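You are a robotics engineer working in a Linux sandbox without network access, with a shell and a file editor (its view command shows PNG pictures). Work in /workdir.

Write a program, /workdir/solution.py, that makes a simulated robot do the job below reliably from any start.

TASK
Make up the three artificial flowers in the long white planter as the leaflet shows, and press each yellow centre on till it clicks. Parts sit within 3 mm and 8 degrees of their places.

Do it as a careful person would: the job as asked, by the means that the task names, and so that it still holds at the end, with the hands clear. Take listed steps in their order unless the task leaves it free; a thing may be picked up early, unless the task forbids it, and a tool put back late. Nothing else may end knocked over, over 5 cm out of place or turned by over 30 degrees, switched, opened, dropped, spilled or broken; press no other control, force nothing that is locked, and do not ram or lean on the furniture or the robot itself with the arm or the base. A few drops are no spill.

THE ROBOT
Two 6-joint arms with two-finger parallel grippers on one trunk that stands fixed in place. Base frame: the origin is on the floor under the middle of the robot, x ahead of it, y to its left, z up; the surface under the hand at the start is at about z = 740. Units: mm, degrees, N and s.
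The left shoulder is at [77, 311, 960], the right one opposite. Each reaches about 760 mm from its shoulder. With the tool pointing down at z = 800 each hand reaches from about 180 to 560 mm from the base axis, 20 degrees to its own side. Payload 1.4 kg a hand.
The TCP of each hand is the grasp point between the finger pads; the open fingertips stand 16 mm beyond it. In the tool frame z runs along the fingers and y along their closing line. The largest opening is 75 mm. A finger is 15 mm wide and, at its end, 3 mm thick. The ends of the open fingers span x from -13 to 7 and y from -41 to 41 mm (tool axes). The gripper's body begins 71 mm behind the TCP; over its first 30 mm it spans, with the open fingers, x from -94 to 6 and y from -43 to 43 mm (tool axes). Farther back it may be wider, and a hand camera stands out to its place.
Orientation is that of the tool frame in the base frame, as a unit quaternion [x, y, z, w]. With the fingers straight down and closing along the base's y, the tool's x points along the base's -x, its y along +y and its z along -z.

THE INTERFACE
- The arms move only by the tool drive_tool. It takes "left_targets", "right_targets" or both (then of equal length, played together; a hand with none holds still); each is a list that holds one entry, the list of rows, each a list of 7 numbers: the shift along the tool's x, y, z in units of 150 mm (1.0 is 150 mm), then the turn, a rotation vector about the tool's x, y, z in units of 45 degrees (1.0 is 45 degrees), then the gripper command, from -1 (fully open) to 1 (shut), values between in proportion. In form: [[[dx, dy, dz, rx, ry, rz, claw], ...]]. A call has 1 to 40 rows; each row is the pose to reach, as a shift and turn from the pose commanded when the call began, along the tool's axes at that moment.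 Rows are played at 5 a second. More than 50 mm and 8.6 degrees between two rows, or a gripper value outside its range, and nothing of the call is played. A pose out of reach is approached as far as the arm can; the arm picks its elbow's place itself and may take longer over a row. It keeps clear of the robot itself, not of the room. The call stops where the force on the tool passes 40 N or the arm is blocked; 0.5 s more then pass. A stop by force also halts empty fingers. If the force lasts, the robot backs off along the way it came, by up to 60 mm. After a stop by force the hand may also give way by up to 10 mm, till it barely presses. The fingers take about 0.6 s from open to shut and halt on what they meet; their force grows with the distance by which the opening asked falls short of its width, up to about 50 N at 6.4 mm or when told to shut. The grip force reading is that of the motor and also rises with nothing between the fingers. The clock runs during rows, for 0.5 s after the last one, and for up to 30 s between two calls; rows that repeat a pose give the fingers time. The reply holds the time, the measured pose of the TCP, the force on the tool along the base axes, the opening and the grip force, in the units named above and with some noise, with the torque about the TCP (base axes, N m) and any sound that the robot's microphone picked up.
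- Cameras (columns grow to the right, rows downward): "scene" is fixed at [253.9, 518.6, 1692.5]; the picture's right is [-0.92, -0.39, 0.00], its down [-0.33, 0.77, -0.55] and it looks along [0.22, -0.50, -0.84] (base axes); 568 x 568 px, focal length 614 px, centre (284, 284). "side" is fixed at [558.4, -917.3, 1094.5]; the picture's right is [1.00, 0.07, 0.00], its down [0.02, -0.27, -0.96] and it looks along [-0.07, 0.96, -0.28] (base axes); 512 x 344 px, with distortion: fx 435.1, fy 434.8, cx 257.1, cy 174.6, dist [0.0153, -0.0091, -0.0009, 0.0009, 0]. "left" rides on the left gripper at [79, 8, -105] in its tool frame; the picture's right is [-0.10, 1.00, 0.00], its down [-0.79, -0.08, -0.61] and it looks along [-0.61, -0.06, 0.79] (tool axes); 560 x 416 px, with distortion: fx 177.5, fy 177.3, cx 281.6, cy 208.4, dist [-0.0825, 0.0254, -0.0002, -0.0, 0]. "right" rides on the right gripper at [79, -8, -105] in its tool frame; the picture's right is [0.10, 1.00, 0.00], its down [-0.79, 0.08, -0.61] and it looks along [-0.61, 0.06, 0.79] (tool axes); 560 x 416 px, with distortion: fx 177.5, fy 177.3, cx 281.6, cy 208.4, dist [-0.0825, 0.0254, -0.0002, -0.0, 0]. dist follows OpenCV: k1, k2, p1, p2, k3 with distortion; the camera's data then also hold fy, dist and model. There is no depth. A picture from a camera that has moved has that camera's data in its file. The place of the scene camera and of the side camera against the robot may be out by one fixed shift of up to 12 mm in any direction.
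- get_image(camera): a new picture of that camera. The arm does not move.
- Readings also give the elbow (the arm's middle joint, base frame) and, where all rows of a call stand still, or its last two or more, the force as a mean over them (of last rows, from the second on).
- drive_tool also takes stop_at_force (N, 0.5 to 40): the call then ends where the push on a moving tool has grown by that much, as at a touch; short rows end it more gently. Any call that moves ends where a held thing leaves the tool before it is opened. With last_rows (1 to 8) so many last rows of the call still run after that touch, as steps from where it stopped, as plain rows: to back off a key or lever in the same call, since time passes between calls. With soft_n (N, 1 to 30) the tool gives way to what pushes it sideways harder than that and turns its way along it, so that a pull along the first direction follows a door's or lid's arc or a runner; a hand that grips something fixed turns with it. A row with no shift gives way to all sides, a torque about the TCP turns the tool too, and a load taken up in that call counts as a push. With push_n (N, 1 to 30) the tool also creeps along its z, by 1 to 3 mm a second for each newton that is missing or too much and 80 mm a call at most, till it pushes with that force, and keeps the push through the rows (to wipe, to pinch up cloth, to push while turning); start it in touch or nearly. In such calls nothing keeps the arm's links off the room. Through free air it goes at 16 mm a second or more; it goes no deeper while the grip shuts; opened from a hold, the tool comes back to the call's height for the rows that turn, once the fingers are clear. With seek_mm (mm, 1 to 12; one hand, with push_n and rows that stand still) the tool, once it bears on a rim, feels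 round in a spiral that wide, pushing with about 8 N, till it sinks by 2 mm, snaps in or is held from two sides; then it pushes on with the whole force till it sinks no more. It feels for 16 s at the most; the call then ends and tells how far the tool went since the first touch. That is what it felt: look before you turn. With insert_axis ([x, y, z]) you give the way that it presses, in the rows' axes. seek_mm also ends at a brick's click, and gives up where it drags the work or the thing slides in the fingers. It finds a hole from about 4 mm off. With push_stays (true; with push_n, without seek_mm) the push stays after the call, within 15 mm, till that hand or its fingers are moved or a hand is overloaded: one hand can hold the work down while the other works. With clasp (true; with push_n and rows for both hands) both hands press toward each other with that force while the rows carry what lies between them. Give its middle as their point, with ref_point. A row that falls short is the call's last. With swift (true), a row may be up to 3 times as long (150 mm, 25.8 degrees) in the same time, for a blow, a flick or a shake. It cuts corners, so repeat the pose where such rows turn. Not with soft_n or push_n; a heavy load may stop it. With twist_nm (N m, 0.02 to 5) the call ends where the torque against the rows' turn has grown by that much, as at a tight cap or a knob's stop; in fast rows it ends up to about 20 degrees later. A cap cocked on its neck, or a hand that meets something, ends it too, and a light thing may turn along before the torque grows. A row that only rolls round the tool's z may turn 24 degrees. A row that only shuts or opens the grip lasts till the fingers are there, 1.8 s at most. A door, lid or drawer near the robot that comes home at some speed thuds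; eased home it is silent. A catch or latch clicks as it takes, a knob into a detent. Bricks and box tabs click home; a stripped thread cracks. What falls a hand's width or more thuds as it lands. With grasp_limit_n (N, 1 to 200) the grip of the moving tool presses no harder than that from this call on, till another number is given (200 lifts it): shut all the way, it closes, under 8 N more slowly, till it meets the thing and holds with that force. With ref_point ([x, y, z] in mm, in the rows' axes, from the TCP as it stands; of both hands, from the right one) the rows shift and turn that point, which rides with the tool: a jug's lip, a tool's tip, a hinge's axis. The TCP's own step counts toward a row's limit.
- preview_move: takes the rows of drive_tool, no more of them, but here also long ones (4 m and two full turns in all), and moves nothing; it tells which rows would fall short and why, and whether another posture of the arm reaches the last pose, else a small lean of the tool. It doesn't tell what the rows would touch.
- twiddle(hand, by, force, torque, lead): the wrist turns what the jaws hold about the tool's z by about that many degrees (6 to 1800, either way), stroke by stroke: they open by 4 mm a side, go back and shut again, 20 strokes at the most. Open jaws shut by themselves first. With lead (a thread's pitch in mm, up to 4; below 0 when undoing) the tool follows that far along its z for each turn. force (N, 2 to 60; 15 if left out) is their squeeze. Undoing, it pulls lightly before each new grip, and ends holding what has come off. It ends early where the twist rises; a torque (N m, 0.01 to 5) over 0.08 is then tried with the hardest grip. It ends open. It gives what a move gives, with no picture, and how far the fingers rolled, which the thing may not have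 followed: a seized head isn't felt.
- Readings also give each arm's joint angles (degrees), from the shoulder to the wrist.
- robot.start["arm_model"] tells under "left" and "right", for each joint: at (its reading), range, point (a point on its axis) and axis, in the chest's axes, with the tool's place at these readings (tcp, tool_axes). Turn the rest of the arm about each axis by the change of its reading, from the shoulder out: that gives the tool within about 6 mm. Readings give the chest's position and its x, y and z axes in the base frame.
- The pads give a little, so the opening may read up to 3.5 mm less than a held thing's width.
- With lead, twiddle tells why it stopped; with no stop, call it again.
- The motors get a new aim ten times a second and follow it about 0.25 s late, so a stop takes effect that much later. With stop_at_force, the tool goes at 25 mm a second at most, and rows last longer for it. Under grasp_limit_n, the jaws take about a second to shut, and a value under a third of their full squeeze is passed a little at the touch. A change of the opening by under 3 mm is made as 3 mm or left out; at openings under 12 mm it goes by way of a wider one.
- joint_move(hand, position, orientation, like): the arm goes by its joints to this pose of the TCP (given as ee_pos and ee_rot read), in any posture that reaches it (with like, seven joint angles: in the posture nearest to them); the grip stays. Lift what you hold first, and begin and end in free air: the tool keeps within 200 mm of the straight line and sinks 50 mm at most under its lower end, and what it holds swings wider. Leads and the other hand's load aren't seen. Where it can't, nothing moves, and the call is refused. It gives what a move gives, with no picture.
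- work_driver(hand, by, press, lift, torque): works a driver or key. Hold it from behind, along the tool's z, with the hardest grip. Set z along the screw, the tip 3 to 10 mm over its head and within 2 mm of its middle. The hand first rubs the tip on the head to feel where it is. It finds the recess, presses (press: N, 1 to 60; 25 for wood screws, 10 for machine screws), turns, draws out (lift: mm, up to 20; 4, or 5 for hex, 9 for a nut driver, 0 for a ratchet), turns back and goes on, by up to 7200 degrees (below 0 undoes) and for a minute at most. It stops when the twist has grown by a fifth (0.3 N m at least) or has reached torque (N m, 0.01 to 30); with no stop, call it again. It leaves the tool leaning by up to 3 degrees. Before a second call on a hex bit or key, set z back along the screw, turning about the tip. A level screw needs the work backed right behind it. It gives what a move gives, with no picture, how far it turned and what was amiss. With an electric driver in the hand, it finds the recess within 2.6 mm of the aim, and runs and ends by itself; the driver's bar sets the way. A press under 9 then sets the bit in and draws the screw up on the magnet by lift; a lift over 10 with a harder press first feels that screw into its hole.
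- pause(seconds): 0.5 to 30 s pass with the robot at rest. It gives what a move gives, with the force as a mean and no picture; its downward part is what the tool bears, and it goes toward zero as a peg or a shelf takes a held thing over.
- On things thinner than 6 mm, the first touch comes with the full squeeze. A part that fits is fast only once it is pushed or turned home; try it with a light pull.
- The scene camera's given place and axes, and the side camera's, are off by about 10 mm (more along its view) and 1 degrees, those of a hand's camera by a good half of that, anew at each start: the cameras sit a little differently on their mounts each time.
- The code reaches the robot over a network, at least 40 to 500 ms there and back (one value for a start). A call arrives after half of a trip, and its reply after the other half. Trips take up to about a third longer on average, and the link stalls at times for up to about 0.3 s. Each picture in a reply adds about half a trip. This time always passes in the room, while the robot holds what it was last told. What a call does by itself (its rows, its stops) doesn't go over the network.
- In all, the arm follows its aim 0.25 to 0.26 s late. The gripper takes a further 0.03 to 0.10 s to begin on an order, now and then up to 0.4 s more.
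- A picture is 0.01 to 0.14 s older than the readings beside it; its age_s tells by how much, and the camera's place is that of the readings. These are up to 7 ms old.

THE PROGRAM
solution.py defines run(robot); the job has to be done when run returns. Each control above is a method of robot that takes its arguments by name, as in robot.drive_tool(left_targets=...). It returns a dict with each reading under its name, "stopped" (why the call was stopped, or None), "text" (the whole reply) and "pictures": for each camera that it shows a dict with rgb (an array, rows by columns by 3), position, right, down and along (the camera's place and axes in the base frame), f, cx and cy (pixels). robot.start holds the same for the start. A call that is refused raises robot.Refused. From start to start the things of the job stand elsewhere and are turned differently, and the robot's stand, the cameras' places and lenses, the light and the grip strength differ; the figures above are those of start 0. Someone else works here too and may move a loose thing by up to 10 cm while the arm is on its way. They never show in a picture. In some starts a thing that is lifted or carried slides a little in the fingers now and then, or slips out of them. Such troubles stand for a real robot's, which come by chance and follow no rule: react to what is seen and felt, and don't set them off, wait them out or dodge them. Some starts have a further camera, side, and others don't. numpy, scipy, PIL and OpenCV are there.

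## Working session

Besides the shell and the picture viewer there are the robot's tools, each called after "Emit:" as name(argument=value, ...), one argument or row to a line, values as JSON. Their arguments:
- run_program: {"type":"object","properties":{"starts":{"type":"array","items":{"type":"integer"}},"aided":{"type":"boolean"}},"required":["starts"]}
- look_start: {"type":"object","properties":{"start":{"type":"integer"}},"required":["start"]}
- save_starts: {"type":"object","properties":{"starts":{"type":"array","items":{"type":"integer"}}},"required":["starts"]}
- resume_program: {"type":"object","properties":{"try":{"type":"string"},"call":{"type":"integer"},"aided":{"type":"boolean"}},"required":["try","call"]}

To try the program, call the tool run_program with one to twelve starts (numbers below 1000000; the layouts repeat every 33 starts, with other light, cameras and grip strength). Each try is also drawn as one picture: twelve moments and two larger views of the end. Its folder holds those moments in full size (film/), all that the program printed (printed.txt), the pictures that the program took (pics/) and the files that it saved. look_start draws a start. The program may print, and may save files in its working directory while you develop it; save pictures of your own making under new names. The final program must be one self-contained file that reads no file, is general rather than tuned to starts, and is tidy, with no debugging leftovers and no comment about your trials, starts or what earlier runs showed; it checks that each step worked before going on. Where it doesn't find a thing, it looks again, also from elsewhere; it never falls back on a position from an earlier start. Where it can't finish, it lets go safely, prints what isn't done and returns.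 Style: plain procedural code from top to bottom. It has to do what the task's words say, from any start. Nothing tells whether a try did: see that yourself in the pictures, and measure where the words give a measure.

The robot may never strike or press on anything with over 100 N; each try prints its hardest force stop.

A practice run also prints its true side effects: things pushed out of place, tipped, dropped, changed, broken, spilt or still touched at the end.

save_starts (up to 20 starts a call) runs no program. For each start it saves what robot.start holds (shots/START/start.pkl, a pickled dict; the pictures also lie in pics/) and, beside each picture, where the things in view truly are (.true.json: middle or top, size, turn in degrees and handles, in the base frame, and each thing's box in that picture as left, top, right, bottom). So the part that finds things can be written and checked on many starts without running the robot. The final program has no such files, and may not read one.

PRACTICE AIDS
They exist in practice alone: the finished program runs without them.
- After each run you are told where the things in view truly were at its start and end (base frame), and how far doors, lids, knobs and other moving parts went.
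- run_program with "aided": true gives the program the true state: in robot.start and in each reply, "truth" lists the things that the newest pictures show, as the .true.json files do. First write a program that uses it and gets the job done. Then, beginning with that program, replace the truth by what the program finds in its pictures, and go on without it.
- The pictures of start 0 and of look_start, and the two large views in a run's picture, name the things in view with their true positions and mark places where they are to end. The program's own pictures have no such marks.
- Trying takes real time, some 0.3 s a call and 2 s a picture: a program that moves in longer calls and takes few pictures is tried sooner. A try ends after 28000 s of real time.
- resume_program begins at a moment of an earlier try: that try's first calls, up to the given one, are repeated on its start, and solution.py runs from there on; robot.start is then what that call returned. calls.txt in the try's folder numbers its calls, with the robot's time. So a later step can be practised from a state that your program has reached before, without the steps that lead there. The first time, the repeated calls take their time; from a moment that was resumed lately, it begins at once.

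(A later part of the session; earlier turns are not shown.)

```bash
cd /workdir; cat src/g_parts.py
```

```text
# ---------------------------------------------------------------- seeing the parts

def sideways(view, point, axis=UP):
    """The direction square to an axis and to the line of sight; it points to the viewer's right."""
    return unit(np.cross(point - view["at"], axis))


def strip(view, foot, top, across, pitch=1.0):
    """The picture along a line from foot to top at these offsets across it, and where it is inside."""
    line = foot + np.arange(0, np.linalg.norm(top - foot) + 0.01, pitch)[:, None] * unit(top - foot)
    pixels = project(view, line[:, None] + across[:, None] * sideways(view, foot, top - foot))
    return sample(view["soft"], pixels), in_picture(view, pixels)


def leafy(colour):
    """How much a colour is like the dark green of stems and collars."""
    r, g, b = np.moveaxis(colour, -1, 0)
    return np.maximum(ramp((g - b) / (g + 8), 0.08, 0.25) * ramp(g - r, 0, 5), ramp(g, 45, 25))


def find_stem(view, foot, up, spans, reach):
    """Foot and top of the stem near a line, told from these spans of its length, and how much shows."""
    step, top = 0.25, foot + STEM * up
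    across = np.arange(-reach - 7, reach + 7.01, step)
    colour, seen = strip(view, foot, top, across)
    rows = np.concatenate([np.arange(*span) for span in spans])
    colour, seen, half = colour[rows], seen[rows], np.where(rows > NECK, PIN, BAR)[:, None] / 2
    edge = np.linalg.norm(np.gradient(np.sqrt(colour + 4), step, axis=1), axis=2) * seen
    index, spread = np.arange(len(rows))[:, None], np.maximum(half, 1.7)

    def at(values, offsets):
        return map_coordinates(values, np.broadcast_arrays(index, (offsets - across[0]) / step), order=1)

    bar = np.sqrt(at(edge, across - spread) * at(edge, across + spread))
    bar = np.tanh(bar / 0.8) * leafy(colour) * np.exp(-edge / (bar + 0.1))
    terms = np.c_[(rows - rows.mean()) / 60, np.ones(len(rows))]
    slopes, middles = np.arange(-9, 9.1, 0.3), across[np.abs(across) <= reach]
    sums = np.array([at(bar, middles + terms[:, :1] * slope).mean(0) for slope in slopes])
    i, j = np.unravel_index(sums.argmax(), sums.shape)
    fit = np.array([slopes[i], middles[j]])
    for window in (1.5, 1.0):
        sides, heights = [], []
        for sign in (-1, 1):
            near = np.abs(across - (terms @ fit)[:, None] - sign * spread) < window
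            summit, height = peak(edge, near)
            sides.append(across[0] + summit * step)
            heights.append(height)
        middle = np.mean(sides, 0)
        weight = np.tanh(np.min(heights, 0)) * ramp(np.abs(sides[1] - sides[0] - 2 * spread[:, 0]), 1.6, 0.8)
        for scale in (0.6, 0.3, 0.3):
            miss = middle - terms @ fit
            trust = weight / (1 + (miss / scale) ** 2)
            fit = fit + np.linalg.solve(terms.T @ (terms * trust[:, None]) + 0.02 * np.eye(2), terms.T @ (trust * miss))
    ends = np.polyval(fit, (np.array([0, STEM]) - rows.mean()) / 60)
    return np.array([foot, top]) + ends[:, None] * sideways(view, foot, up), sums.max()


def find_neck(view, stem):
    """By how much the thick part of a stem ends higher than expected, and how clearly it shows."""
    up, step = unit(stem[1] - stem[0]), 0.25
    colour = strip(view, stem[0] + (NECK - 22) * up, stem[0] + (NECK + 12) * up, np.arange(-2.5, 2.6), step)[0]
    level = np.sqrt(colour + 4)
    unlike = np.linalg.norm(level - np.median(level[:48], 0), axis=2).mean(1)
    rise = gaussian_filter1d(unlike, 0.8 / step, order=1) / step
    before = np.minimum.accumulate(gaussian_filter1d(unlike, 1 / step)[::-1])[::-1]
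    index, strength = peak((rise * np.exp(-np.roll(before, 12) / 2))[None], np.arange(len(rise)) > 48)
    return index[0] * step - 22, strength[0]


def find_stub(view, point, width, tall, likeness):
    """Middle of the lower end of an upright cylinder near point, and how well it matches."""
    step, reach = 0.25, 18
    across = np.arange(-reach, reach + 0.01, step)
    colour = strip(view, point - reach * UP, point + reach * UP, across, step)[0]
    level = np.sqrt(colour + 4)
    slope = abs(point[2] - view["at"][2]) / np.linalg.norm((point - view["at"])[:2])
    x, z = np.meshgrid(*[np.arange(-36, 37) * step] * 2)
    end = z + slope * np.sqrt(np.maximum(width ** 2 / 4 - x * x, 0))
    inside = (np.abs(x) < width / 2 - 1) & (end > 1) & (z < tall)

    def mean(values, mask):
        return cv2.filter2D(values.astype(np.float32), -1, (mask / mask.sum()).astype(np.float32))

    rise, slant = np.gradient(level, step, axis=(0, 1))
    walls = [np.linalg.norm(mean(slant, (np.abs(x - sign * width / 2) < 0.3) & (z > 0.9) & (z < tall)), axis=2)
             for sign in (-1, 1)]
    floor = np.linalg.norm(mean(rise, (np.abs(end) < 0.3) & (np.abs(x) > 2.4) & (np.abs(x) < width / 2 - 1)), axis=2)
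    score = np.cbrt(walls[0] * walls[1] * floor) * mean(likeness(colour), inside) ** 2
    score[:24], score[-24:], score[:, :32], score[:, -32:] = 0, 0, 0, 0
    i, j = np.unravel_index(score.argmax(), score.shape)
    near = np.abs(np.arange(len(across)) - j) < 5
    column = np.mean([peak(wall[i][None], near)[0][0] for wall in walls])
    return point + (column * step - reach) * sideways(view, point) + (i * step - reach) * UP, score[i, j]


def underside(ring, slope, step):
    """Radius and bearing of the points of a ring that show round its bore from below, and which of them do."""
    x, z, y = np.meshgrid(*[np.arange(-14, 14.01, step)] * 2, np.arange(-20, 20, 0.2))
    radius = np.hypot(x, y)
    solid = z + slope * y > (radius > HUB) * (ring["lip"] + ring["rise"] * (radius - HUB))
    first = solid.argmax(2)[..., None]
    radius, y, z = (np.take_along_axis(values, first, 2)[..., 0] for values in (radius, y, z))
    return radius, np.degrees(np.arctan2(y, x[..., 0])), z + slope * y, solid.any(2) & (radius < 15)


def find_bore(view, point, ring):
    """Middle of a ring's bore seen from below near point, the bearing of one of its petals, and the match."""
    step, reach, period = 0.4, 30.0, 360 / ring["petals"]
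    span, side = np.arange(-reach, reach + 0.01, step), sideways(view, point)
    level = np.sqrt(strip(view, point - reach * UP, point + reach * UP, span, step)[0].mean(2)).astype(np.float32)
    slope = (point[2] - view["at"][2]) / np.linalg.norm((point - view["at"])[:2])
    radius, angle, height, mask = underside(ring, slope, step)
    scores = []
    for petal in np.arange(12) * period / 12:
        cleft = period / 2 - np.abs(wrap(angle - petal, period)) < 0.24 * period * ramp(radius, ring["cleft"], HUB)
        dark = mask & np.where(height < 0.15, radius < 2.3, cleft | (height < ring["lip"]))
        model = cv2.GaussianBlur(1 - dark.astype(np.float32), (0, 0), 1.0 / step)
        scores.append(cv2.matchTemplate(level, model, cv2.TM_CCOEFF_NORMED, mask=mask.astype(np.float32)))
    scores = np.nan_to_num(scores, posinf=0.0)
    k, i, j = np.unravel_index(scores.argmax(), scores.shape)
    petal = (k - 6 + peak(np.roll(scores.max((1, 2)), 6 - k)[None])[0][0]) * period / 12
    i, j, index = i + len(mask) // 2, j + len(mask) // 2, np.arange(len(span))
    dark = -cv2.GaussianBlur(level, (0, 0), sigmaX=0.8 / step, sigmaY=0.3 / step)
    row = peak(dark[None, :, j], np.abs(index - i) < 4)[0][0]
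    column = peak(dark[None, round(row)], np.abs(index - j) < 5)[0][0]
    return point + (column * step - reach) * side + (row * step - reach) * UP, bearing(side) + petal, scores.max()


def find_hole(view, hole):
    """Middle of the dark hole near a point on the foam, or None."""
    span = np.arange(-9, 9.1, 0.4)
    grid = hole + np.stack([*np.meshgrid(span, span), np.zeros((len(span),) * 2)], -1)
    pixels = project(view, grid)
    green = sample(view["soft"][..., 1], pixels)
    foam, darkest = np.median(green), green.min()
    if darkest > 0.6 * foam or not in_picture(view, pixels[8:-8, 8:-8]).all():
        return None
    weight = ramp(green, darkest + 0.35 * (foam - darkest), darkest + 0.1 * (foam - darkest))
    return (grid * weight[..., None]).sum((0, 1)) / weight.sum()


def cross(views, points):
    """Where on the plan two views' lines of sight through these points cross."""
    ways = np.array([sideways(view, point) for view, point in zip(views, points)])
    return np.linalg.solve(ways[:, :2], (ways * points).sum(1))


def height_at(view, point, place):
    """Height at which the line of sight through point passes a place on the plan."""
    way = point - view["at"]
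    return view["at"][2] + way[2] * np.linalg.norm(place - view["at"][:2]) / np.linalg.norm(way[:2])


def on_line(line, z):
    return line[0] + (line[1] - line[0]) * (z - line[0][2]) / (line[1][2] - line[0][2])


def carried(view, pose, into):
    """A view from a frame in which the planter stands at pose, in the frame where it stands at into."""
    spin = turn([0, 0, into[2] - pose[2]])
    return dict(view, at=spin @ (view["at"] - [*pose[:2], 0]) + [*into[:2], 0], axes=spin @ view["axes"])


def plumb(views, bars, z):
    """Where, at height z, the line runs that two views see as these bars."""
    normals = np.array([unit(np.cross(bar[0] - view["at"], bar[1] - view["at"])) for view, bar in zip(views, bars)])
    offsets = np.array([normal @ view["at"] for normal, view in zip(normals, views)])
    return np.r_[np.linalg.solve(normals[:, :2], offsets - normals[:, 2] * z), z]


def find_bead(view, foot, top):
    """Height of the bead on the stem that runs from foot to top."""
    across = np.array([-8.0, -4.7, 4.7, 8.0])
    colour, seen = strip(view, foot, top, across)
    level = np.sqrt(colour + 4)
    step = np.minimum(*(np.linalg.norm(level[:, k] - level[:, k + 1], axis=1) for k in (0, 2))) * seen.all(1)
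    dark = -level[:, 1:3, 1].mean(1)
    bump = gaussian_filter1d(dark, 1.5) - gaussian_filter1d(dark, 6.0)
    return foot[2] + unit(top - foot)[2] * peak((bump * np.tanh(step / 2))[None])[0][0]
```

```bash
cd /workdir; cat src/h_steps.py
```

```text
# ---------------------------------------------------------------- looking and aligning

def spot(arm, kind, point):
    return placed(arm["state"][POSE[kind]], point)


def yaw_of(arm, kind):
    return arm["state"][POSE[kind]][2]


def on_stem(arm, k, height):
    """The point at that height on the stem in hole k, if it stands upright."""
    return spot(arm, "planter", [SPACING * (1 - k), 0, FOAM_Z - SUNK[k] + height])


def prepare(arm):
    """Finds the colour cast of a hand's camera and its true place on the hand."""
    side = arm["side"]
    anchor(arm, solve(arm, [340, side * 300, 990], attitude(0, 10), arm["q"])[0])
    for x, y, heading in ((310, 140, -35), (290, 120, -60), (270, 200, -45), (300, 100, -20)):
        glide(arm, (np.array([x, side * y, 900.0]), attitude(side * heading, 0)))
        view = photo(arm)
        if "white" not in arm:
            arm["white"] = np.median(view["rgb"][100:180, 240:320].reshape(-1, 3), 0)
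            balance(view, arm["white"])
        if fit_mount(arm, view):
            return
    raise Unfinished(f"the {arm['hand']} camera doesn't see its fingertips")


def survey(arm, *kinds):
    """Finds things from high above, from one place after another."""
    for x, y, heading in ((400, 280, -10), (370, 220, -25), (360, 340, 10), (400, 180, 0)):
        travel(arm, (np.array([x, arm["side"] * y, 990.0]), attitude(arm["side"] * heading, 20)))
        view = photo(arm)
        kinds = [kind for kind in kinds if not locate(arm, view, kind)]
        if not kinds:
            return
    raise Unfinished(f"the {kinds[0]} isn't to be seen")


def study(arm, kind, pose_for):
    """Finds a thing from the pose that pose_for tells, and does so again if it wasn't where expected."""
    for _ in range(5):
        before = arm["state"][POSE[kind]].copy()
        travel(arm, pose_for())
        if not locate(arm, photo(arm), kind):
            survey(arm, kind)
        elif np.linalg.norm((arm["state"][POSE[kind]] - before) * [1, 1, 2]) < 20:
            return
    raise Unfinished(f"the {kind} isn't to be seen from close by")


def stand_back(arm):
    """Takes a hand away from the planter, to above its own board."""
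    travel(arm, (np.array([430, arm["side"] * 290, CRUISE_Z]), attitude(0, 45)))


def watch_from_above(helper, k):
    """Puts the right hand's camera where it sees the whole of stem k from a little above."""
    def pose(distance=225, z=990, heading=125, pitch=42):
        yaw = yaw_of(helper, "planter")
        return eye_at(helper, np.r_[(on_stem(helper, k, 0) - distance * along(yaw + 142))[:2], z], yaw + heading, pitch)

    helper["claw"] = 0.9
    study(helper, "planter", pose)
    glide(helper, pose(190, 960, 115, 58))


def watch_from_below(helper, k):
    """Puts the left hand's camera where it looks up at the tip of stem k, past the leaves."""
    def pose(distance=190, drop=-60, turned=10, pitch=45):
        tip, way = on_stem(helper, k, STEM), yaw_of(helper, "planter") + (62 if k == 1 else 40)
        way = max(way, radial(helper, tip - 170 * along(way) + [0, 65, 0]) - 48)
        return eye_at(helper, tip - distance * along(way) - drop * UP, way - turned, pitch)

    helper["claw"] = 0.9
    study(helper, "planter", pose)
    glide(helper, pose(170, 0, 30, 80), pose(170, 65, 30, 90))


def both_views(arm, helper):
    """Pictures of both hands' cameras, in the working arm's frame."""
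    planter = POSE["planter"]
    return [photo(arm), carried(photo(helper), helper["state"][planter], arm["state"][planter])]


def sight_stem(arm, helper, held):
    """The held stem's foot, the turn that sets it upright and its hole; None if they aren't seen."""
    views, hole = both_views(arm, helper), on_stem(arm, held["k"], SUNK[held["k"]])
    tcp, axes = views[0]["tcp"], views[0]["tool"]
    foot, up = tcp + axes @ held["point"], axes @ held["up"]
    stems, scores = zip(*[find_stem(view, foot, up, [(6, 69)], 14) for view in views])
    holes = [find_hole(view, hole) for view in views]
    if min(scores) < 0.35 or any(seen is None for seen in holes):
        return None
    bead = find_bead(views[1], plumb(views, stems, foot[2] + 55), plumb(views, stems, foot[2] + 92))
    low, high = plumb(views, stems, bead - 9), plumb(views, stems, bead + 9)
    up = unit(high - low)
    foot = on_line((low, high), find_bead(views[0], low, high)) - BEAD * up
    held["point"], held["up"] = (foot - tcp) @ axes, up @ axes
    aim = np.r_[cross(views, holes), hole[2]] - 0.3 * along(radial(arm, hole))
    return foot, np.degrees(np.cross(up, UP)), aim


def sight_part(arm, helper, held):
    """The held part's lower end, the turn that it needs and its mark on the stem; None if they aren't seen."""
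    part, k, views = held["part"], held["k"], both_views(arm, helper)
    tcp, axes = views[0]["tcp"], views[0]["tool"]
    point, spans = tcp + axes @ held["point"], [(int(SUNK[k]) + 6, 70), (85 if part is COLLAR else 102, 121)]
    pins = [[(131, 148)] if bare else [] for bare in (part is not CENTRE, part is COLLAR or part is LARGE)]
    if held["mark"] < STEM - 20:
        pins = [[], []]
    stems, scores = zip(*[find_stem(view, on_stem(arm, k, 0), UP, spans + pin, 14) for view, pin in zip(views, pins)])
    if "petals" in part:
        bore, petal, match = find_bore(views[1], point, part)
        points, seen = [point, bore], match > 0.6
        error = wrap(yaw_of(arm, "planter") - petal, 360 / part["petals"])
        held["axes"] = turn([0, 0, error + turn_of(axes @ held["axes"].T)[2]]) @ held["axes"]
    else:
        shape = (13.0, 3.5, leafy) if part is COLLAR else (12.0, 5.0, golden)
        points, matches = zip(*[find_stub(view, point, *shape) for view in views])
        seen = min(matches) > 1.0
    neck, clear = find_neck(views[1], stems[1])
    held["log"] = dict(views=views, stems=stems, points=points, scores=scores, neck=neck, clear=clear,
                       match=match if "petals" in part else matches)
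    if not seen or min(scores) < 0.3 or clear < 0.2:
        return None
    place, neck = cross(views, points), on_line(stems[1], stems[1][0][2] + NECK + neck)
    top = plumb(views, stems, neck[2])[:2]
    if part is CENTRE:
        neck[2] += max(0.5, 27 * (views[1]["at"][2] - neck[2]) / np.linalg.norm(top - views[1]["at"][:2]) - 6.5)
    gap = height_at(views[1], points[1], place) - height_at(views[1], neck, top) - (held["mark"] - NECK)
    marks = [on_line(stem, end[2] - gap) for stem, end in zip(stems, points)]
    point = np.r_[place, points[0][2]]
    shift = (point - tcp) @ axes
    held["point"] = shift * [1, 0, 1] if "petals" in part else shift
    return point, turn_of(held["axes"] @ axes.T), np.r_[cross(views, marks), point[2] - gap]


def align(arm, sight, gap, tolerance, aside):
    """Brings a held part to where a dip of the shoulder sets it on its target; returns the gap left, or None."""
    asked, lost = None, 0
    for _ in range(16):
        seen = sight()
        if seen is None:
            lost, asked = lost + 1, None
            if lost == 3:
                return None
            dip(arm, -4)
            continue
        point, twist, target = seen
        lever = levers(arm, point)
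        fall = lever[:, 1] / -lever[2, 1]
        height = point[2] - target[2]
        miss = (target + aside - point - fall * height)[:2]
        step = np.r_[0, 0, 0, np.linalg.solve((lever[:2] + np.outer(fall[:2], lever[2]))[:, 3:5], miss), 0]
        arm["log"] = (miss, height, twist)
        if asked is not None:
            for side, sign in enumerate((1, -1)):
                small = (asked * sign > 0.03) & (asked * sign < 0.7)
                arm["kick"][side] += small * np.clip(0.6 * sign * step, -0.1, 0.1)
            arm["kick"] = np.clip(arm["kick"], KICK - 0.3, KICK + 0.3)
        asked = None
        if np.linalg.norm(miss) < tolerance and np.linalg.norm(twist) < 5 and height > 1.5:
            return height
        excess = height + lever[2] @ step - gap
        if np.linalg.norm(miss) > 6 or np.linalg.norm(twist) > 4.5 or abs(height - gap) > 10:
            tcp, axes = tool_of(arm)
            goal = target + aside - fall * gap + turn(twist) @ (tcp - point)
            glide(arm, (goal + 8 * UP, turn(twist) @ axes), (goal, turn(twist) @ axes), speed=40, free=False)
            continue
        if abs(excess) > 4.5:
            dip(arm, excess)
        asked = step * (np.abs(step) * np.linalg.norm(lever[:2], axis=0) > 0.5 * tolerance)
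        nudge(arm, asked)
    return None


def thread(arm, sight, gap, tolerance, depth, enough):
    """Sets a held part on its target and dips it by depth; returns how far it is in, or None."""
    ahead = along(radial(arm, corner(arm)))
    for forth, left in ((0, 0), (0, 0), (0, 1), (0, -1), (-1, 0), (1, 0), (0, 2), (0, -2)):
        aside = 1.3 * tolerance * (forth * ahead + left * np.cross(UP, ahead))
        height = align(arm, sight, gap, tolerance, aside)
        if height is None:
            return None
        before = corner(arm)[2]
        dip(arm, height + depth)
        sunk = before - corner(arm)[2] - height
        if sunk > enough:
            return sunk
        dip(arm, -gap - max(sunk, 0))
    return None


# ---------------------------------------------------------------- the steps

def holds(arm, width):
    return abs(arm["width"] - width) < 1.5


def plant_stem(arm, helper, k):
    def hold():
        return spot(arm, "stem board", [60, SPACING * (k - 1), 848])

    def before(point, back, up):
        heading = radial(arm, point)
        return point - back * along(heading) + up * UP, attitude(heading, 55)

    def pose():
        hole = on_stem(helper, k, SUNK[k])
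        way = radial(arm, hole) + 80
        return eye_at(helper, hole - 240 * along(way) + 170 * UP, way - 40, 45)

    arm["claw"], helper["claw"] = 0.0, 0.9
    study(arm, "stem board", lambda: before(hold(), 150, 30))
    glide(arm, before(hold(), 50, 0), before(hold(), 0, 0), speed=90)
    set_claw(arm, 0, grasp_limit_n=200)
    tcp, axes = tool_of(arm)
    held = {"k": k, "point": (744 - tcp[2]) * UP @ axes, "up": UP @ axes}
    lift(arm, 25)
    study(arm, "planter", lambda: before(on_stem(arm, k, SUNK[k]), 50, 135))
    study(helper, "planter", pose)
    hole = on_stem(arm, k, SUNK[k])
    glide(arm, before(hole, 0, 130), before(hole, 0, 119), speed=70)
    sunk = thread(arm, lambda: sight_stem(arm, helper, held), 9, 0.35, 12, 4)
    if sunk is None:
        raise Unfinished("a stem doesn't go into its hole")
    lift(arm, sunk + 3 - SUNK[k], 30)
    set_claw(arm, 25)
    tcp, axes = tool_of(arm)
    back = along(radial(arm, tcp))
    glide(arm, (tcp - 50 * back + 10 * UP, axes), (tcp - 90 * back + 80 * UP, axes), speed=120, free=False)


def fetch(arm, part, peg, turned):
    """Takes a part from its peg, the hand's heading being the board's plus turned; returns that hand's attitude."""
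    def pose(back, up):
        heading = yaw_of(arm, part["board"]) + turned
        point = spot(arm, part["board"], [part["x"], SPACING * peg, part["grip"]])
        return tips_at(point + (1 - back) * along(heading) + up * UP, heading, part["pitch"])

    anchor(arm, led(arm, arm["q"], 0))
    for _ in range(3):
        arm["claw"] = 1 - part["opening"] / 37.5
        study(arm, part["board"], lambda: pose(70, 70))
        glide(arm, pose(0, 55), pose(0, 32), speed=90)
        locate(arm, photo(arm), part["board"])
        glide(arm, pose(0, 18), pose(0, 0), speed=40)
        axes = tool_of(arm)[1]
        set_claw(arm, 0, grasp_limit_n=part["squeeze"])
        play(arm, [arm["command"]] * 3)
        if holds(arm, part["width"]):
            lift(arm, 25)
            return axes
        set_claw(arm, part["opening"])
        lift(arm, 30)
    raise Unfinished(f"a {part['name']} can't be taken from its peg")


def bring(arm, part, k, heading):
    """Carries a held part to above the tip of stem k."""
    def pose(back, up):
        way = yaw_of(arm, "planter") + heading
        return tips_at(on_stem(arm, k, STEM + part["stub"] + up) - back * along(way), way, part["pitch"])

    study(arm, "planter", lambda: pose(60, 55))
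    glide(arm, pose(0, 30), pose(0, 18), speed=70)
    axes = pose(0, 0)[1]
    return {"part": part, "k": k, "mark": STEM, "axes": axes, "point": CORNER - part["stub"] * UP @ axes}


def let_go(arm, part, k):
    """Opens the fingers a little and takes them straight up off stem k, then back."""
    set_claw(arm, part["width"] + 9)
    lift(arm, 25)
    tcp, axes = tool_of(arm)
    back = along(bearing(axes[:, 2]))
    glide(arm, (tcp - 25 * back + 25 * UP, axes), (np.r_[(tcp - 80 * back)[:2], CRUISE_Z], axes))


def fit_collar(arm, helper, k):
    def elbow(turned):
        pose = tips_at(on_stem(arm, k, STEM + 35), yaw_of(arm, "planter") + LEAVES[k] + turned, COLLAR["pitch"])
        return solve(arm, *pose, np.array([radial(arm, pose[0]), 40, 90, 10, 90, 0]))[0][2]

    stand_back(arm)
    watch_from_above(helper, k)
    turned = next((turned for turned in range(0, -25, -5) if elbow(turned) > 42), -22)
    fetch(arm, COLLAR, k - 1, turned)
    held = bring(arm, COLLAR, k, LEAVES[k] + turned)
    held["mark"] = STEM - 13
    sunk = thread(arm, lambda: sight_part(arm, helper, held), 24, 0.8, 4, -6)
    if sunk is None:
        raise Unfinished("a leaf collar doesn't go on its pin")
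    held["mark"] = NECK
    sunk = thread(arm, lambda: sight_part(arm, helper, held), 7, 0.3, 12, 5)
    if sunk is None:
        raise Unfinished("a leaf collar doesn't go down its stem")
    lift(arm, sunk - 50, 30)
    let_go(arm, COLLAR, k)


def fit_ring(arm, helper, ring, k):
    stand_back(arm)
    watch_from_below(helper, k)
    peg, period = ring["pink"] * (-1, 1, 0)[k], 360 / ring["petals"]
    best = radial(arm, spot(arm, "ring board", [ring["x"], SPACING * peg, 0])) - yaw_of(arm, "ring board")
    fetch(arm, ring, peg, best + wrap(90 + 125 - best, period))
    held = bring(arm, ring, k, 125)
    sunk = thread(arm, lambda: sight_part(arm, helper, held), 12, 0.45, min(ring["onto"], 13), 5)
    if sunk is None:
        raise Unfinished(f"a {ring['name']} doesn't go on its pin")
    if ring["onto"] - sunk > 3:
        dip(arm, ring["onto"] - sunk)
    let_go(arm, ring, k)


def press_home(arm):
    """Presses straight down in short pushes of growing force till the click is heard."""
    for force in (15, 18, 21, 24, 26):
        play(arm, [push(arm, 4)] + [push(arm, 8)] * 3)
        reply = play(arm, [push(arm, force)] * 2 + [push(arm, 5)] * 2, swift=True)
        if "heard" in reply:
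            break
    play(arm, [push(arm, 2), push(arm, 0)])
    play(arm, [push(arm, 0)])
    return any(sound in reply.get("heard", "") for sound in ("snap", "click"))


def fit_centre(arm, helper, k):
    stand_back(arm)
    watch_from_above(helper, k)
    fetch(arm, CENTRE, k - 1, 0)
    held = bring(arm, CENTRE, k, radial(arm, on_stem(arm, k, 0)) - yaw_of(arm, "planter"))
    if thread(arm, lambda: sight_part(arm, helper, held), 10, 0.35, 10, 3.5) is None:
        raise Unfinished("a centre doesn't go on its pin")
    if not press_home(arm):
        raise Unfinished("a centre doesn't click")
    let_go(arm, CENTRE, k)
```

```bash
cd /workdir; cat src/x_dev.py
```

```text
import pickle, sys, traceback
np.set_printoptions(linewidth=200, suppress=True, precision=1)
DEV = {"tag": "", "n": 0, "rb": None, "T": {}}
def truth(name, near=None):
    T = [t for t in DEV["rb"].last.get("truth", []) if name in t["name"]]
    if near is not None and T:
        T = [min(T, key=lambda t: np.linalg.norm(np.array(t["centre"])[:len(near)] - near))]
    return " ".join("(%d %d %d y%d t%d)" % (*t["centre"], t["yaw"], t["tilt"]) for t in T)
def keep(name, arm, view=None):
    view = photo(arm) if view is None else view
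    slim = {k: view[k] for k in ("f", "c", "dist", "at", "axes", "q", "tcp", "tool")}
    slim["jpg"] = cv2.imencode(".png", np.clip(view["rgb"], 0, 255).astype("u1"))[1]
    slim["state"] = arm["state"].copy(); slim["cov"] = arm["cov"].copy(); slim["width"] = arm["width"]; slim["hand"] = arm["hand"]
    slim["truth"] = DEV["rb"].last.get("truth", [])
    pickle.dump(slim, open(name + ".pkl", "wb"))
    return view
class Counted:
    def __init__(s, robot, n=0): s.r = robot; s.n = n; s.start = robot.start; s.last = robot.start; s.Refused = robot.Refused; DEV["rb"] = s
    def __getattr__(s, name):
        def call(**kw):
            s.n += 1; s.last = getattr(s.r, name)(**kw)
            if s.last.get("stopped") or s.last.get("heard"): print("  !!", s.n, name, s.last.get("stopped"), s.last.get("heard"))
            DEV["t"] = s.last.get("t") or DEV.get("t")
            return s.last
        return call
def checkpoint(name, *arms):
    rb = DEV["rb"]
    pickle.dump((rb.n, [{k: v for k, v in a.items() if k not in ("robot", "log")} for a in arms]), open(f"ck_{name}.pkl", "wb"))
    print("CHECKPOINT", name, "call", rb.n, "t", DEV.get("t"))
def restore(robot):
    n, arms = pickle.loads(CK)
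    rb = Counted(robot, n)
    for a in arms: a["robot"] = rb
    return arms
def wrapf(name, post=None, pre=None):
    f = globals()[name]
    def g(*a, **k):
        c = pre(*a, **k) if pre else None
        r = f(*a, **k)
        if post: post(r, c, *a, **k)
        return r
    globals()[name] = g
NAME = {"s": "stem", "C": "collar", "L": "large", "S": "small", "Y": "centre"}
def tt(arm):
    c = corner(arm); n = NAME.get(DEV["tag"][:1], "stem")
    return truth(n, c) + (" stem" + truth("stem", np.r_[c[:2], 840]).replace("stem board", "") if n != "stem" else "")
def _locate(r, c, arm, view, kind):
    print("  locate", arm["hand"], kind, r, "%.2f" % arm.get("share", 0), arm["state"][POSE[kind]], arm["state"][DRIFT])
    DEV["n"] += 1
    if not r or arm["share"] < 1.15 * THINGS[kind]["shows"]: keep(f"{DEV['tag']}_loc{DEV['n']}", arm, view)
wrapf("locate", _locate)
def _views(r, c, arm, helper): DEV["views"] = r
wrapf("both_views", _views)
def _sight(r, c, arm, helper, held):
    DEV["i"] = DEV.get("i", 0) + 1; g = held.get("log"); v = DEV["views"]
    txt = "" if g is None else "stems %.2f %.2f match %s neck %.1f %.2f" % (*g["scores"], np.array2string(np.array(g["match"]), precision=2), g["neck"], g["clear"])
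    if r is None or DEV["i"] == 1: keep(f"{DEV['tag']}_a{DEV['i']}", arm, v[0]); keep(f"{DEV['tag']}_w{DEV['i']}", arm, v[1])
    DEV["last"] = (arm, v)
    if r is None: print("   ", DEV["i"], "NOT SEEN", txt, tt(arm)); return
    lever = levers(arm, r[0]); h = r[0][2] - r[2][2]; miss = (r[2] - r[0] - lever[:, 1] / -lever[2, 1] * h)[:2]
    print("   ", DEV["i"], "miss", miss, "h %.1f" % h, "twist", r[1], txt, tt(arm))
wrapf("sight_stem", _sight); wrapf("sight_part", _sight)
def _align(r, c, arm, *a):
    keep(f"{DEV['tag']}_a{DEV['i']}", arm, DEV["last"][1][0]); keep(f"{DEV['tag']}_w{DEV['i']}", arm, DEV["last"][1][1]); print("  aligned", r)
wrapf("align", _align)
wrapf("dip", lambda r, c, arm, d, **k: print("  dip %.1f" % d, corner(arm) - c, tt(arm)), lambda arm, *a, **k: corner(arm))
wrapf("lift", lambda r, c, arm, d, *a: print("  lift %.1f" % d, corner(arm) - c, "w", arm["width"], tt(arm)), lambda arm, *a, **k: corner(arm))
wrapf("set_claw", lambda r, c, arm, d, **k: print("  claw", d, arm["width"], c, "->", tt(arm)), lambda arm, *a, **k: tt(arm))
wrapf("thread", lambda r, c, *a: print("  THREAD", DEV["tag"], r, "sights", DEV["i"]))
wrapf("fetch", lambda r, c, arm, *a: keep(DEV["tag"] + "_p", arm))
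wrapf("press_home", lambda r, c, arm: print("  PRESS", r, tt(arm), truth("planter")))
def _solve(r, c, arm, tcp, *a):
    if r[1] > 1 and DEV.get("lastmiss") != DEV["rb"].n: print("  MISS %.1f" % r[1], np.array(tcp)); DEV["lastmiss"] = DEV["rb"].n
wrapf("solve", _solve)
def step(tag, f, arm, helper, *a):
    DEV["tag"], DEV["i"] = tag, 0; print("=====", tag, "call", DEV["rb"].n, "t", DEV.get("t"))
    checkpoint(tag, *sorted((arm, helper), key=lambda a: a["hand"]))
    try: f(arm, helper, *a)
    except Unfinished as e:
        print("UNFINISHED", tag, e); keep(tag + "_fa", arm); keep(tag + "_fw", helper); raise
    keep(tag + "_x", arm); keep(tag + "_y", helper); p = on_stem(arm, a[-1], 110)
    print("END", tag, truth(NAME[tag[0]], p), "stem", truth("flower stem", p), "planter", truth("planter"))
def whole(robot, first=None, last=None):
    sys.stdout = open("out.txt", "w", buffering=1)
    if first: L, R = restore(robot)
    else:
        rb = Counted(robot); L, R = make_arm(rb, "left"), make_arm(rb, "right")
        for arm, board in ((L, "stem board"), (R, "ring board")):
            prepare(arm); print("mount", arm["state"][12:18]); survey(arm, "planter", board)
    plan = [(f"s{k}", plant_stem, L, R, k) for k in range(3)] + [(f"C{k}", fit_collar, L, R, k) for k in range(3)]
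    plan += [(f"{t}{k}", fit_ring, R, L, ring, k) for t, ring in (("L", LARGE), ("S", SMALL)) for k in range(3)]
    plan += [(f"Y{k}", fit_centre, L, R, k) for k in range(3)]
    tags = [p[0] for p in plan]
    try:
        for p in plan[tags.index(first) if first else 0:tags.index(last) + 1 if last else 99]:
            if p[0] == "Y0": stand_back(R)
            step(*p)
    except Unfinished: pass
    checkpoint("end", L, R)
```

```bash
cd /workdir; awk '/^===== C0/,/^END C0|UNFINISHED/' runs/025_start1/out.txt | cut -c1-200
```

```text
===== C0 call 113 t 150.3
CHECKPOINT C0 call 113 t 150.3
  locate right planter True 0.91 [549.7 -58.3 -90.5] [-0.1 -0.1 -0.   0.1 -0.1  0.1]
  MISS 8.6 [ 547.8 -131.6  953.6]
  locate left stem board True 0.85 [570.9 331.6   7.9] [-0.1  0.   0.1  0.3 -0.2  0.3]
  locate left stem board True 0.63 [569.1 331.5   7.8] [-0.   0.1  0.1  0.2 -0.2  0.3]
  claw 0 12.0 (563 254 772 y8 t0) stem(548 6 829 y58 t0) -> (563 255 772 y9 t1) stem(548 6 829 y58 t0)
  lift 25.0 [ 1.1  0.6 26.6] w 12.0 (564 255 798 y9 t1) stem(548 6 829 y58 t0)
  locate left planter True 0.92 [561.6 -61.2 -91.7] [ 0.  -0.1 -0.   0.1  0.1 -0.1]
    1 miss [-2.6  5.7] h 37.4 twist [ 0.7  0.5 -0. ] stems 0.91 0.88 match [3.55 2.68] neck 5.1 0.62 (549 -141 936 y0 t1) stem(544 -134 829 y54 t0)
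    2 miss [ 1.3 -0.3] h 14.0 twist [-0.5 -0.5  0. ] stems 0.87 0.88 match [4.27 2.69] neck 5.6 0.51 (545 -135 915 y0 t1) stem(544 -134 829 y54 t0)
  dip -8.7 [ 0.1 -0.2  0.9] (545 -135 916 y0 t1) stem(544 -134 829 y54 t0)
    3 miss [-0.1  0.2] h 15.9 twist [-0.3 -0.2 -0.1] stems 0.86 0.89 match [4.28 2.7 ] neck 5.4 0.59 (546 -135 917 y0 t1) stem(544 -134 829 y54 t0)
  aligned 15.8933420127712
  dip 19.9 [ -0.3   0.6 -14.7] (545 -135 903 y1 t2) stem(544 -134 829 y54 t0)
  THREAD C0 -1.2245522364341923 sights 3
    4 miss [ 1.  -0.5] h 13.9 twist [-1.2 -1.1 -0.1] stems 0.95 0.92 match [4.07 2.38] neck 5.2 0.56 (545 -135 903 y1 t2) stem(544 -134 829 y54 t0)
  dip 7.9 [-0.3 -0.  -0.7] (545 -135 902 y1 t2) stem(544 -134 829 y54 t0)
    5 miss [0.  0.2] h 14.0 twist [-1.  -0.9 -0. ] stems 0.95 0.93 match [4.13 2.01] neck 5.5 0.59 (546 -135 903 y1 t2) stem(544 -134 829 y54 t0)
  aligned 13.958654966789481
  dip 26.0 [ -1.1   1.3 -18.8] (545 -134 885 y1 t3) stem(544 -134 829 y54 t0)
  dip -11.8 [ 0.1 -0.2  3.6] (545 -134 888 y1 t3) stem(544 -134 829 y54 t0)
    6 NOT SEEN stems 0.95 0.92 match [4.2  1.91] neck -3.4 0.15 (545 -134 888 y1 t3) stem(544 -134 829 y54 t0)
  dip -4.0 [0.1 0.  0.2] (545 -134 888 y1 t3) stem(544 -134 829 y54 t0)
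    7 miss [ 0.4 -0.2] h 2.1 twist [-1.9 -1.8 -0. ] stems 0.94 0.92 match [4.08 2.05] neck 1.5 0.23 (545 -134 888 y1 t3) stem(544 -134 829 y54 t0)
  dip -4.5 [-0.   0.1  0.3] (545 -134 888 y1 t3) stem(544 -134 829 y54 t0)
    8 NOT SEEN stems 0.95 0.91 match [4.25 2.  ] neck 2.3 0.18 (545 -134 888 y1 t3) stem(544 -134 829 y54 t0)
  dip -4.0 [ 0.2 -0.3  0.5] (545 -134 889 y1 t3) stem(544 -134 829 y54 t0)
    9 NOT SEEN stems 0.94 0.91 match [4.29 1.92] neck 2.3 0.15 (545 -134 889 y1 t3) stem(544 -134 829 y54 t0)
  aligned None
  THREAD C0 None sights 9
UNFINISHED C0 a leaf collar doesn't go down its stem
```

```bash
cd /workdir; awk '/^===== C0/,/^END C0|UNFINISHED/' runs/025_start31/out.txt | cut -c1-200;  awk '/^===== S0/,/^END S0|UNFINISHED/' runs/025_start0/out.txt | cut -c1-200
```

```text
===== C0 call 90 t 132.2
CHECKPOINT C0 call 90 t 132.2
  locate right planter True 0.92 [ 564.7  -38.8 -108.8] [ 0.  -0.   0.1  0.1  0.1 -0.1]
  locate left stem board True 0.83 [590.5 315.8   6.2] [-0.1  0.   0.1  0.  -0.   0. ]
  locate left stem board True 0.71 [591.7 317.4   6.1] [ 0.1  0.   0.  -0.  -0.   0. ]
  claw 0 12.5 (568 248 772 y7 t0) stem(579 25 829 y60 t0) -> (568 247 772 y7 t1) stem(579 25 829 y60 t0)
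  lift 25.0 [ 2.5 -0.9 29.7] w 12.5 (571 247 801 y7 t1) stem(579 25 829 y60 t0)
  locate left planter True 0.94 [ 579.3  -48.5 -109.9] [-0.   0.2  0.  -0.4  0.1  0. ]
    1 miss [0.2 3.9] h 39.5 twist [0.5 0.6 0. ] stems 0.90 0.92 match [4.98 4.05] neck 3.9 0.56 (532 -111 938 y-20 t1) stem(530 -105 829 y62 t0)
    2 miss [2.2 0.7] h 23.5 twist [ 0. -0.  0.] stems 0.95 0.93 match [6.09 2.68] neck 3.9 0.69 (530 -108 923 y-20 t1) stem(530 -105 829 y62 t0)
    3 miss [-0.8  1.6] h 25.4 twist [ 0.4  0.7 -0.3] stems 0.95 0.92 match [5.81 2.79] neck 4.0 0.75 (532 -109 926 y-20 t1) stem(530 -105 829 y62 t0)
    4 miss [ 0.6 -0.1] h 24.4 twist [-0.   0.5 -0.4] stems 0.95 0.92 match [5.94 2.5 ] neck 4.1 0.79 (532 -107 924 y-20 t2) stem(530 -105 829 y62 t0)
  aligned 24.42383641276058
  dip 28.4 [ -1.5   1.2 -25.6] (530 -106 900 y-20 t3) stem(530 -105 829 y62 t0)
  THREAD C0 1.1748836900627566 sights 4
    5 miss [ 1.6 -1.3] h 11.2 twist [-1.8 -1.2 -0.3] stems 0.95 0.97 match [6.16 2.69] neck 4.3 0.95 (530 -106 900 y-20 t3) stem(530 -105 829 y62 t0)
  dip 6.0 [ -1.1   0.8 -13.1] (529 -105 887 y-20 t4) stem(530 -105 830 y62 t1)
    6 miss [ 1.  -0.6] h 1.6 twist [-2.6 -2.  -0.3] stems 0.95 0.96 match [5.58 2.44] neck -0.4 0.20 (529 -105 887 y-20 t4) stem(530 -105 830 y62 t1)
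    7 NOT SEEN stems 0.93 0.97 match [5.46 2.45] neck -0.4 0.18 (529 -105 886 y-20 t4) stem(530 -105 830 y62 t1)
  dip -4.0 [-0.4 -0.2  0.2] (529 -105 887 y-20 t4) stem(530 -105 830 y62 t1)
    8 NOT SEEN stems 0.92 0.97 match [5.35 2.48] neck 7.0 0.19 (529 -105 886 y-20 t4) stem(530 -105 830 y62 t1)
  dip -4.0 [0.1 0.  0.1] (529 -105 887 y-20 t4) stem(530 -105 830 y62 t1)
    9 NOT SEEN stems 0.94 0.96 match [5.52 2.41] neck -0.5 0.18 (529 -104 887 y-20 t4) stem(530 -105 830 y62 t1)
  aligned None
  THREAD C0 None sights 9
UNFINISHED C0 a leaf collar doesn't go down its stem
===== S0 call 447 t 569.5
CHECKPOINT S0 call 447 t 569.5
  locate left planter True 0.93 [545.6 -58.9 -84.3] [-0.1 -0.   0.   0.1  0.1 -0.1]
  locate right ring board True 0.83 [ 525.3 -340.9    1.8] [ 0.1  0.1  0.1  0.4 -0.6  0.4]
  locate right ring board True 0.83 [ 523.8 -340.6    2. ] [ 0.   0.1  0.2  0.4 -0.5  0.4]
  claw 0 37.6 (487 -399 757 y93 t0) stem(538 -123 829 y34 t0) -> (487 -398 757 y95 t0) stem(538 -123 829 y34 t0)
  claw 54 53.5 (487 -398 757 y95 t0) stem(538 -123 829 y34 t0) -> (487 -398 757 y95 t0) stem(538 -123 829 y34 t0)
  lift 30.0 [ 3.9 -0.8 32.8] w 53.5 (487 -398 757 y95 t0) stem(538 -123 829 y34 t0)
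  locate right ring board True 0.79 [ 525.6 -338.7    1.7] [-0.1  0.1  0.2  0.2 -0.4  0.3]
  locate right ring board True 0.88 [ 524.7 -338.9    1.8] [ 0.   0.1  0.2  0.3 -0.4  0.3]
  claw 0 37.5 (487 -398 757 y95 t0) stem(538 -123 829 y34 t0) -> (488 -396 757 y96 t0) stem(538 -123 829 y34 t0)
  claw 54 54.4 (488 -396 758 y96 t0) stem(538 -123 829 y34 t0) -> (488 -396 757 y96 t0) stem(538 -123 829 y34 t0)
  lift 30.0 [ 3.6 -0.2 32.8] w 54.4 (488 -396 757 y96 t0) stem(538 -123 829 y34 t0)
  locate right ring board True 0.82 [ 526.8 -337.8    1.5] [-0.   0.1  0.1  0.2 -0.3  0.2]
  locate right ring board True 0.87 [ 526.3 -336.9    1.8] [-0.   0.1  0.2  0.2 -0.3  0.3]
  claw 0 37.5 (488 -396 757 y96 t0) stem(538 -123 829 y34 t0) -> (489 -396 757 y96 t1) stem(538 -123 829 y34 t0)
  claw 54 53.5 (489 -396 757 y96 t1) stem(538 -123 829 y34 t0) -> (489 -396 757 y96 t0) stem(538 -123 829 y34 t0)
  lift 30.0 [ 3.1 -0.8 32.7] w 53.5 (489 -396 757 y96 t0) stem(538 -123 829 y34 t0)
UNFINISHED S0 a small ring can't be taken from its peg
```

```bash
cd /workdir; for s in 0 1 14 31; do echo "start $s"; grep -E "^=====|  dip|  lift" runs/025_start$s/out.txt | python -c "
import sys,re
o=''
for l in sys.stdin:
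    if l.startswith('====='): o+='\n'+l.split()[1]+': '; continue
    m=re.match(r'\s+(dip|lift) (\S+) \[\s*(\S+)\s+(\S+)\s+(\S+)\s*\]',l)
    k,d,z=m[1],float(m[2]),float(m[5])
    o+= ('%+.0f>%+.1f  '%(-d,z)) if k=='dip' else ('L%+.0f>%+.1f  '%(d,z))
print(o)
"; done
```

```text
start 0

s0: L+25>+27.3  +5>+0.9  -18>-9.8  L-36>-26.8  
s1: L+25>+28.2  -23>-20.1  L-11>-11.5  
s2: L+25>+27.1  -20>-17.5  L-31>-26.5  
C0: L+25>+27.8  -24>-19.2  -8>-3.9  -22>-18.3  L-42>-40.0  L+25>+22.5  
C1: L+25>+28.8  +7>+3.6  -24>-22.3  -23>-24.3  L-37>-33.6  L+25>+26.3  
C2: L+25>+24.5  -5>-5.5  -27>-25.8  -24>-5.4  +7>+4.2  -22>-5.7  +7>+1.9  -18>-0.5  +7>+6.8  -5>-0.3  -24>-6.3  +7>+6.2  -5>-0.5  -5>-0.3  -4>-0.3  -5>-0.3  -24>-12.1  +8>+0.7  -18>-20.2  L-36>-36.8  L+25>+19.9  
L0: L+25>+26.6  -25>-26.1  -8>-6.4  L+25>+27.1  
L1: L+25>+25.9  -25>-25.1  -10>-7.4  L+25>+24.7  
L2: L+25>+25.4  -22>-22.2  -10>-10.0  L+25>+21.1  
S0: L+30>+32.8  L+30>+32.8  L+30>+32.7  
start 1

s0: L+25>+24.4  -20>-13.8  L-34>-24.7  
s1: L+25>+26.1  -5>-5.3  -21>-17.4  L-12>-11.9  
s2: L+25>+26.7  -23>-19.5  L-32>-29.1  
C0: L+25>+26.6  +9>+0.9  -20>-14.7  -8>-0.7  -26>-18.8  +12>+3.6  +4>+0.2  +4>+0.3  +4>+0.5  
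start 14

s0: L+25>+24.5  +5>+0.9  -17>-9.7  L-35>-32.2  
s1: L+25>+26.4  -18>-14.6  L-12>-10.9  
s2: L+25>+23.7  -21>-18.4  L-32>-25.9  
C0: L+25>+26.8  -25>-26.2  -20>-15.2  L-43>-42.7  L+25>+19.4  
C1: L+25>+25.2  -25>-23.3  -22>-20.8  L-39>-36.1  L+25>+23.3  
C2: L+25>+25.1  -6>-6.9  -26>-3.8  +24>+28.9  -32>-21.6  +24>+17.7  -28>-14.5  +24>+18.8  -30>-19.3  +24>+18.8  -30>-17.5  +24>+19.6  -5>-8.2  -25>-8.5  +24>+16.1  -32>-15.4  +24>+23.9  -29>-19.9  +4>+0.4  +4>+0.3  
start 31

s0: L+25>+28.2  -21>-14.8  L-35>-32.9  
s1: L+25>+27.7  -5>-3.9  -22>-19.3  L-11>-11.8  
s2: L+25>+28.6  -6>-3.2  -23>-18.9  L-33>-32.1  
C0: L+25>+29.7  -28>-25.6  -6>-13.1  +4>+0.2  +4>+0.1  
```

```bash
cd /workdir; awk '/^===== C2/,/^END C2|UNFINISHED/' runs/025_start14/out.txt | cut -c1-170 | sed 's/stem(.*//'
```

```text
===== C2 call 225 t 275.6
CHECKPOINT C2 call 225 t 275.6
  locate right planter True 0.88 [541.3 -47.8 -90. ] [ 0.   0.2  0.1 -0.1  0.3 -0.3]
  locate left stem board True 0.93 [584.6 315.8 -10.7] [0.  0.  0.1 0.2 0.  0.1]
  locate left stem board True 0.87 [583.9 315.5 -10.8] [-0.   0.1  0.1  0.1 -0.1  0.2]
  claw 0 12.6 (592 384 772 y-10 t0) 
  lift 25.0 [ 0.8  1.2 25.1] w 12.6 (593 384 797 y-10 t0) 
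  locate left planter True 0.95 [548.3 -49.9 -90.9] [ 0.2  0.3 -0.  -0.4  0.3 -0.1]
    1 miss [-2.3 -1.1] h 31.8 twist [ 0.2  0.2 -0.8] stems 0.94 0.86 match [5.56 2.84] neck 3.1 0.89 (550 16 933 y-1 t1) 
  dip 5.6 [ 0.1  0.5 -6.9] (550 16 926 y-1 t1) 
    2 miss [ 0.7 -0.1] h 21.6 twist [-0.1 -1.3 -0.1] stems 0.93 0.85 match [5.51 3.31] neck 3.3 0.91 (547 15 923 y-1 t2) 
  aligned 21.64309969900262
  dip 25.6 [-0.4 -0.  -3.8] (546 15 920 y-1 t2) 
  dip -24.0 [ 1.2 -1.4 28.9] (548 14 948 y-1 t2) 
    3 miss [-0.  1.] h 46.6 twist [ 1.5  0.8 -0. ] stems 0.85 0.85 match [5.22 2.97] neck 3.2 0.88 (548 14 948 y-1 t2) 
    4 miss [-0.6 -1.4] h 28.3 twist [ 0.4  0.3 -0.2] stems 0.94 0.86 match [5.78 2.3 ] neck 3.1 1.04 (548 16 930 y-1 t1) 
    5 miss [-0.1  0.6] h 27.9 twist [0.8 0.1 0.2] stems 0.93 0.84 match [5.33 2.45] neck 3.1 0.96 (547 14 930 y-2 t2) 
  aligned 27.916225120283116
  dip 31.9 [ -1.2   1.6 -21.6] (546 15 909 y-2 t2) 
  dip -24.0 [ 1.3 -1.1 17.7] (547 14 925 y-2 t1) 
    6 miss [0.1 0.6] h 23.6 twist [ 0.5 -0.2  0.2] stems 0.93 0.85 match [5.72 2.76] neck 3.2 1.10 (547 14 925 y-2 t1) 
    7 miss [-0.9 -1.7] h 24.0 twist [ 0.1  0.  -0.3] stems 0.93 0.85 match [5.79 2.68] neck 3.2 0.94 (548 17 926 y-1 t1) 
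    8 miss [-0.6 -0.9] h 23.8 twist [ 0.3 -0.1 -0.1] stems 0.93 0.84 match [5.85 2.47] neck 3.2 1.01 (548 16 926 y-1 t1) 
  aligned 23.7873631462719
  dip 27.8 [ -0.8   1.5 -14.5] (547 16 912 y-1 t2) 
  dip -24.0 [ 1.6 -1.1 18.8] (548 15 930 y-1 t1) 
    9 miss [-0.6 -0.7] h 28.0 twist [ 0.5  0.3 -0.2] stems 0.93 0.86 match [5.55 2.2 ] neck 3.2 0.99 (548 15 930 y-1 t1) 
    10 miss [1.1 1.1] h 26.4 twist [ 0.8 -0.3  0.4] stems 0.92 0.85 match [5.65 2.45] neck 3.3 0.94 (546 14 929 y-2 t2) 
  aligned 26.441930478676795
  dip 30.4 [ -1.2   0.8 -19.3] (545 15 910 y-2 t3) 
  dip -24.0 [ 1.6 -0.3 18.8] (546 14 927 y-2 t2) 
    11 miss [1.1 1.1] h 25.8 twist [ 0.7 -0.3  0.4] stems 0.92 0.85 match [5.8  2.48] neck 2.9 1.02 (546 14 927 y-2 t2) 
    12 miss [ 0.5 -0.1] h 26.1 twist [ 0.5 -0.2  0.1] stems 0.93 0.84 match [5.51 2.55] neck 3.2 1.09 (547 15 928 y-1 t1) 
  aligned 26.054056426993498
  dip 30.1 [ -1.1   1.2 -17.5] (546 16 911 y-1 t2) 
  dip -24.0 [ 1.4 -0.9 19.6] (547 15 929 y-1 t1) 
    13 miss [0.7 0. ] h 27.7 twist [ 0.6 -0.   0.1] stems 0.94 0.86 match [5.48 2.32] neck 3.1 1.15 (547 15 929 y-1 t1) 
  dip 5.3 [-0.7 -0.2 -8.2] (546 15 921 y-1 t2) 
    14 miss [-0.1  0.4] h 20.7 twist [ 0.2 -0.5  0.1] stems 0.92 0.86 match [5.45 3.13] neck 3.2 1.11 (547 15 922 y-1 t1) 
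  aligned 20.731596375471554
  dip 24.7 [-0.5  0.5 -8.5] (547 15 914 y-1 t2) 
  dip -24.0 [ 0.6 -1.9 16.1] (548 14 929 y-1 t1) 
    15 miss [-0.5  0.7] h 27.3 twist [0.7 0.2 0.1] stems 0.94 0.85 match [5.79 2.33] neck 3.3 0.99 (548 14 929 y-1 t1) 
    16 miss [-1.5 -1.7] h 28.2 twist [ 0.3  0.5 -0.5] stems 0.93 0.85 match [5.75 2.41] neck 3.2 1.04 (549 16 930 y-1 t1) 
  aligned 28.206554949669794
  dip 32.2 [ -1.    0.7 -15.4] (548 17 916 y-1 t1) 
  dip -24.0 [ 1.9 -0.9 23.9] (549 16 938 y-1 t1) 
    17 miss [-1.4 -1.2] h 36.8 twist [ 0.8  1.2 -0.5] stems 0.95 0.86 match [5.38 3.12] neck 2.9 1.02 (549 16 938 y-1 t1) 
    18 miss [ 1.5 -3.6] h 23.6 twist [-0.2 -0.2 -0.4] stems 0.93 0.85 match [5.68 2.67] neck 3.1 1.00 (546 18 926 y-1 t1) 
    19 miss [1.3 2.7] h 24.6 twist [ 1.  -0.2  0.7] stems 0.94 0.85 match [5.78 2.85] neck 3.0 1.09 (546 12 927 y-2 t2) 
    20 miss [0.7 1.1] h 25.1 twist [0.8 0.  0.3] stems 0.93 0.84 match [5.41 2.62] neck 3.0 0.99 (546 14 927 y-2 t2) 
    21 miss [1.  1.5] h 25.0 twist [ 0.8 -0.   0.4] stems 0.93 0.86 match [5.7  2.66] neck 3.0 1.03 (546 13 927 y-2 t2) 
  aligned 25.02371817132689
  dip 29.0 [ -2.1   0.7 -19.9] (545 14 908 y-2 t2) 
  THREAD C2 -5.149639953930659 sights 21
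    22 miss [2.3 0.1] h 19.2 twist [-0.4 -1.7  0.4] stems 0.95 0.88 match [4.86 4.23] neck 3.2 1.16 (545 14 908 y-2 t2) 
    23 NOT SEEN stems 0.95 0.86 match [5.14 3.45] neck -3.5 0.18 (544 16 889 y-2 t2) 
  dip -4.0 [0.3 0.3 0.4] (544 16 889 y-2 t2) 
    24 miss [ 2.1 -0.9] h 8.3 twist [-0.1 -0.9  0.2] stems 0.96 0.86 match [5.28 3.66] neck -4.6 0.29 (544 16 889 y-2 t2) 
    25 miss [ 0.3 -0.3] h 5.9 twist [ 0.1 -0.5  0.1] stems 0.96 0.85 match [5.71 3.71] neck -1.1 0.24 (546 15 891 y-1 t1) 
    26 NOT SEEN stems 0.97 0.88 match [5.58 3.7 ] neck -4.8 0.17 (546 15 891 y-1 t1) 
  dip -4.0 [0.3 0.8 0.3] (546 15 891 y-1 t1) 
    27 NOT SEEN stems 0.97 0.87 match [5.64 3.77] neck -6.9 0.18 (546 15 891 y-1 t1) 
  aligned None
  THREAD C2 None sights 27
UNFINISHED C2 a leaf collar doesn't go down its stem
```

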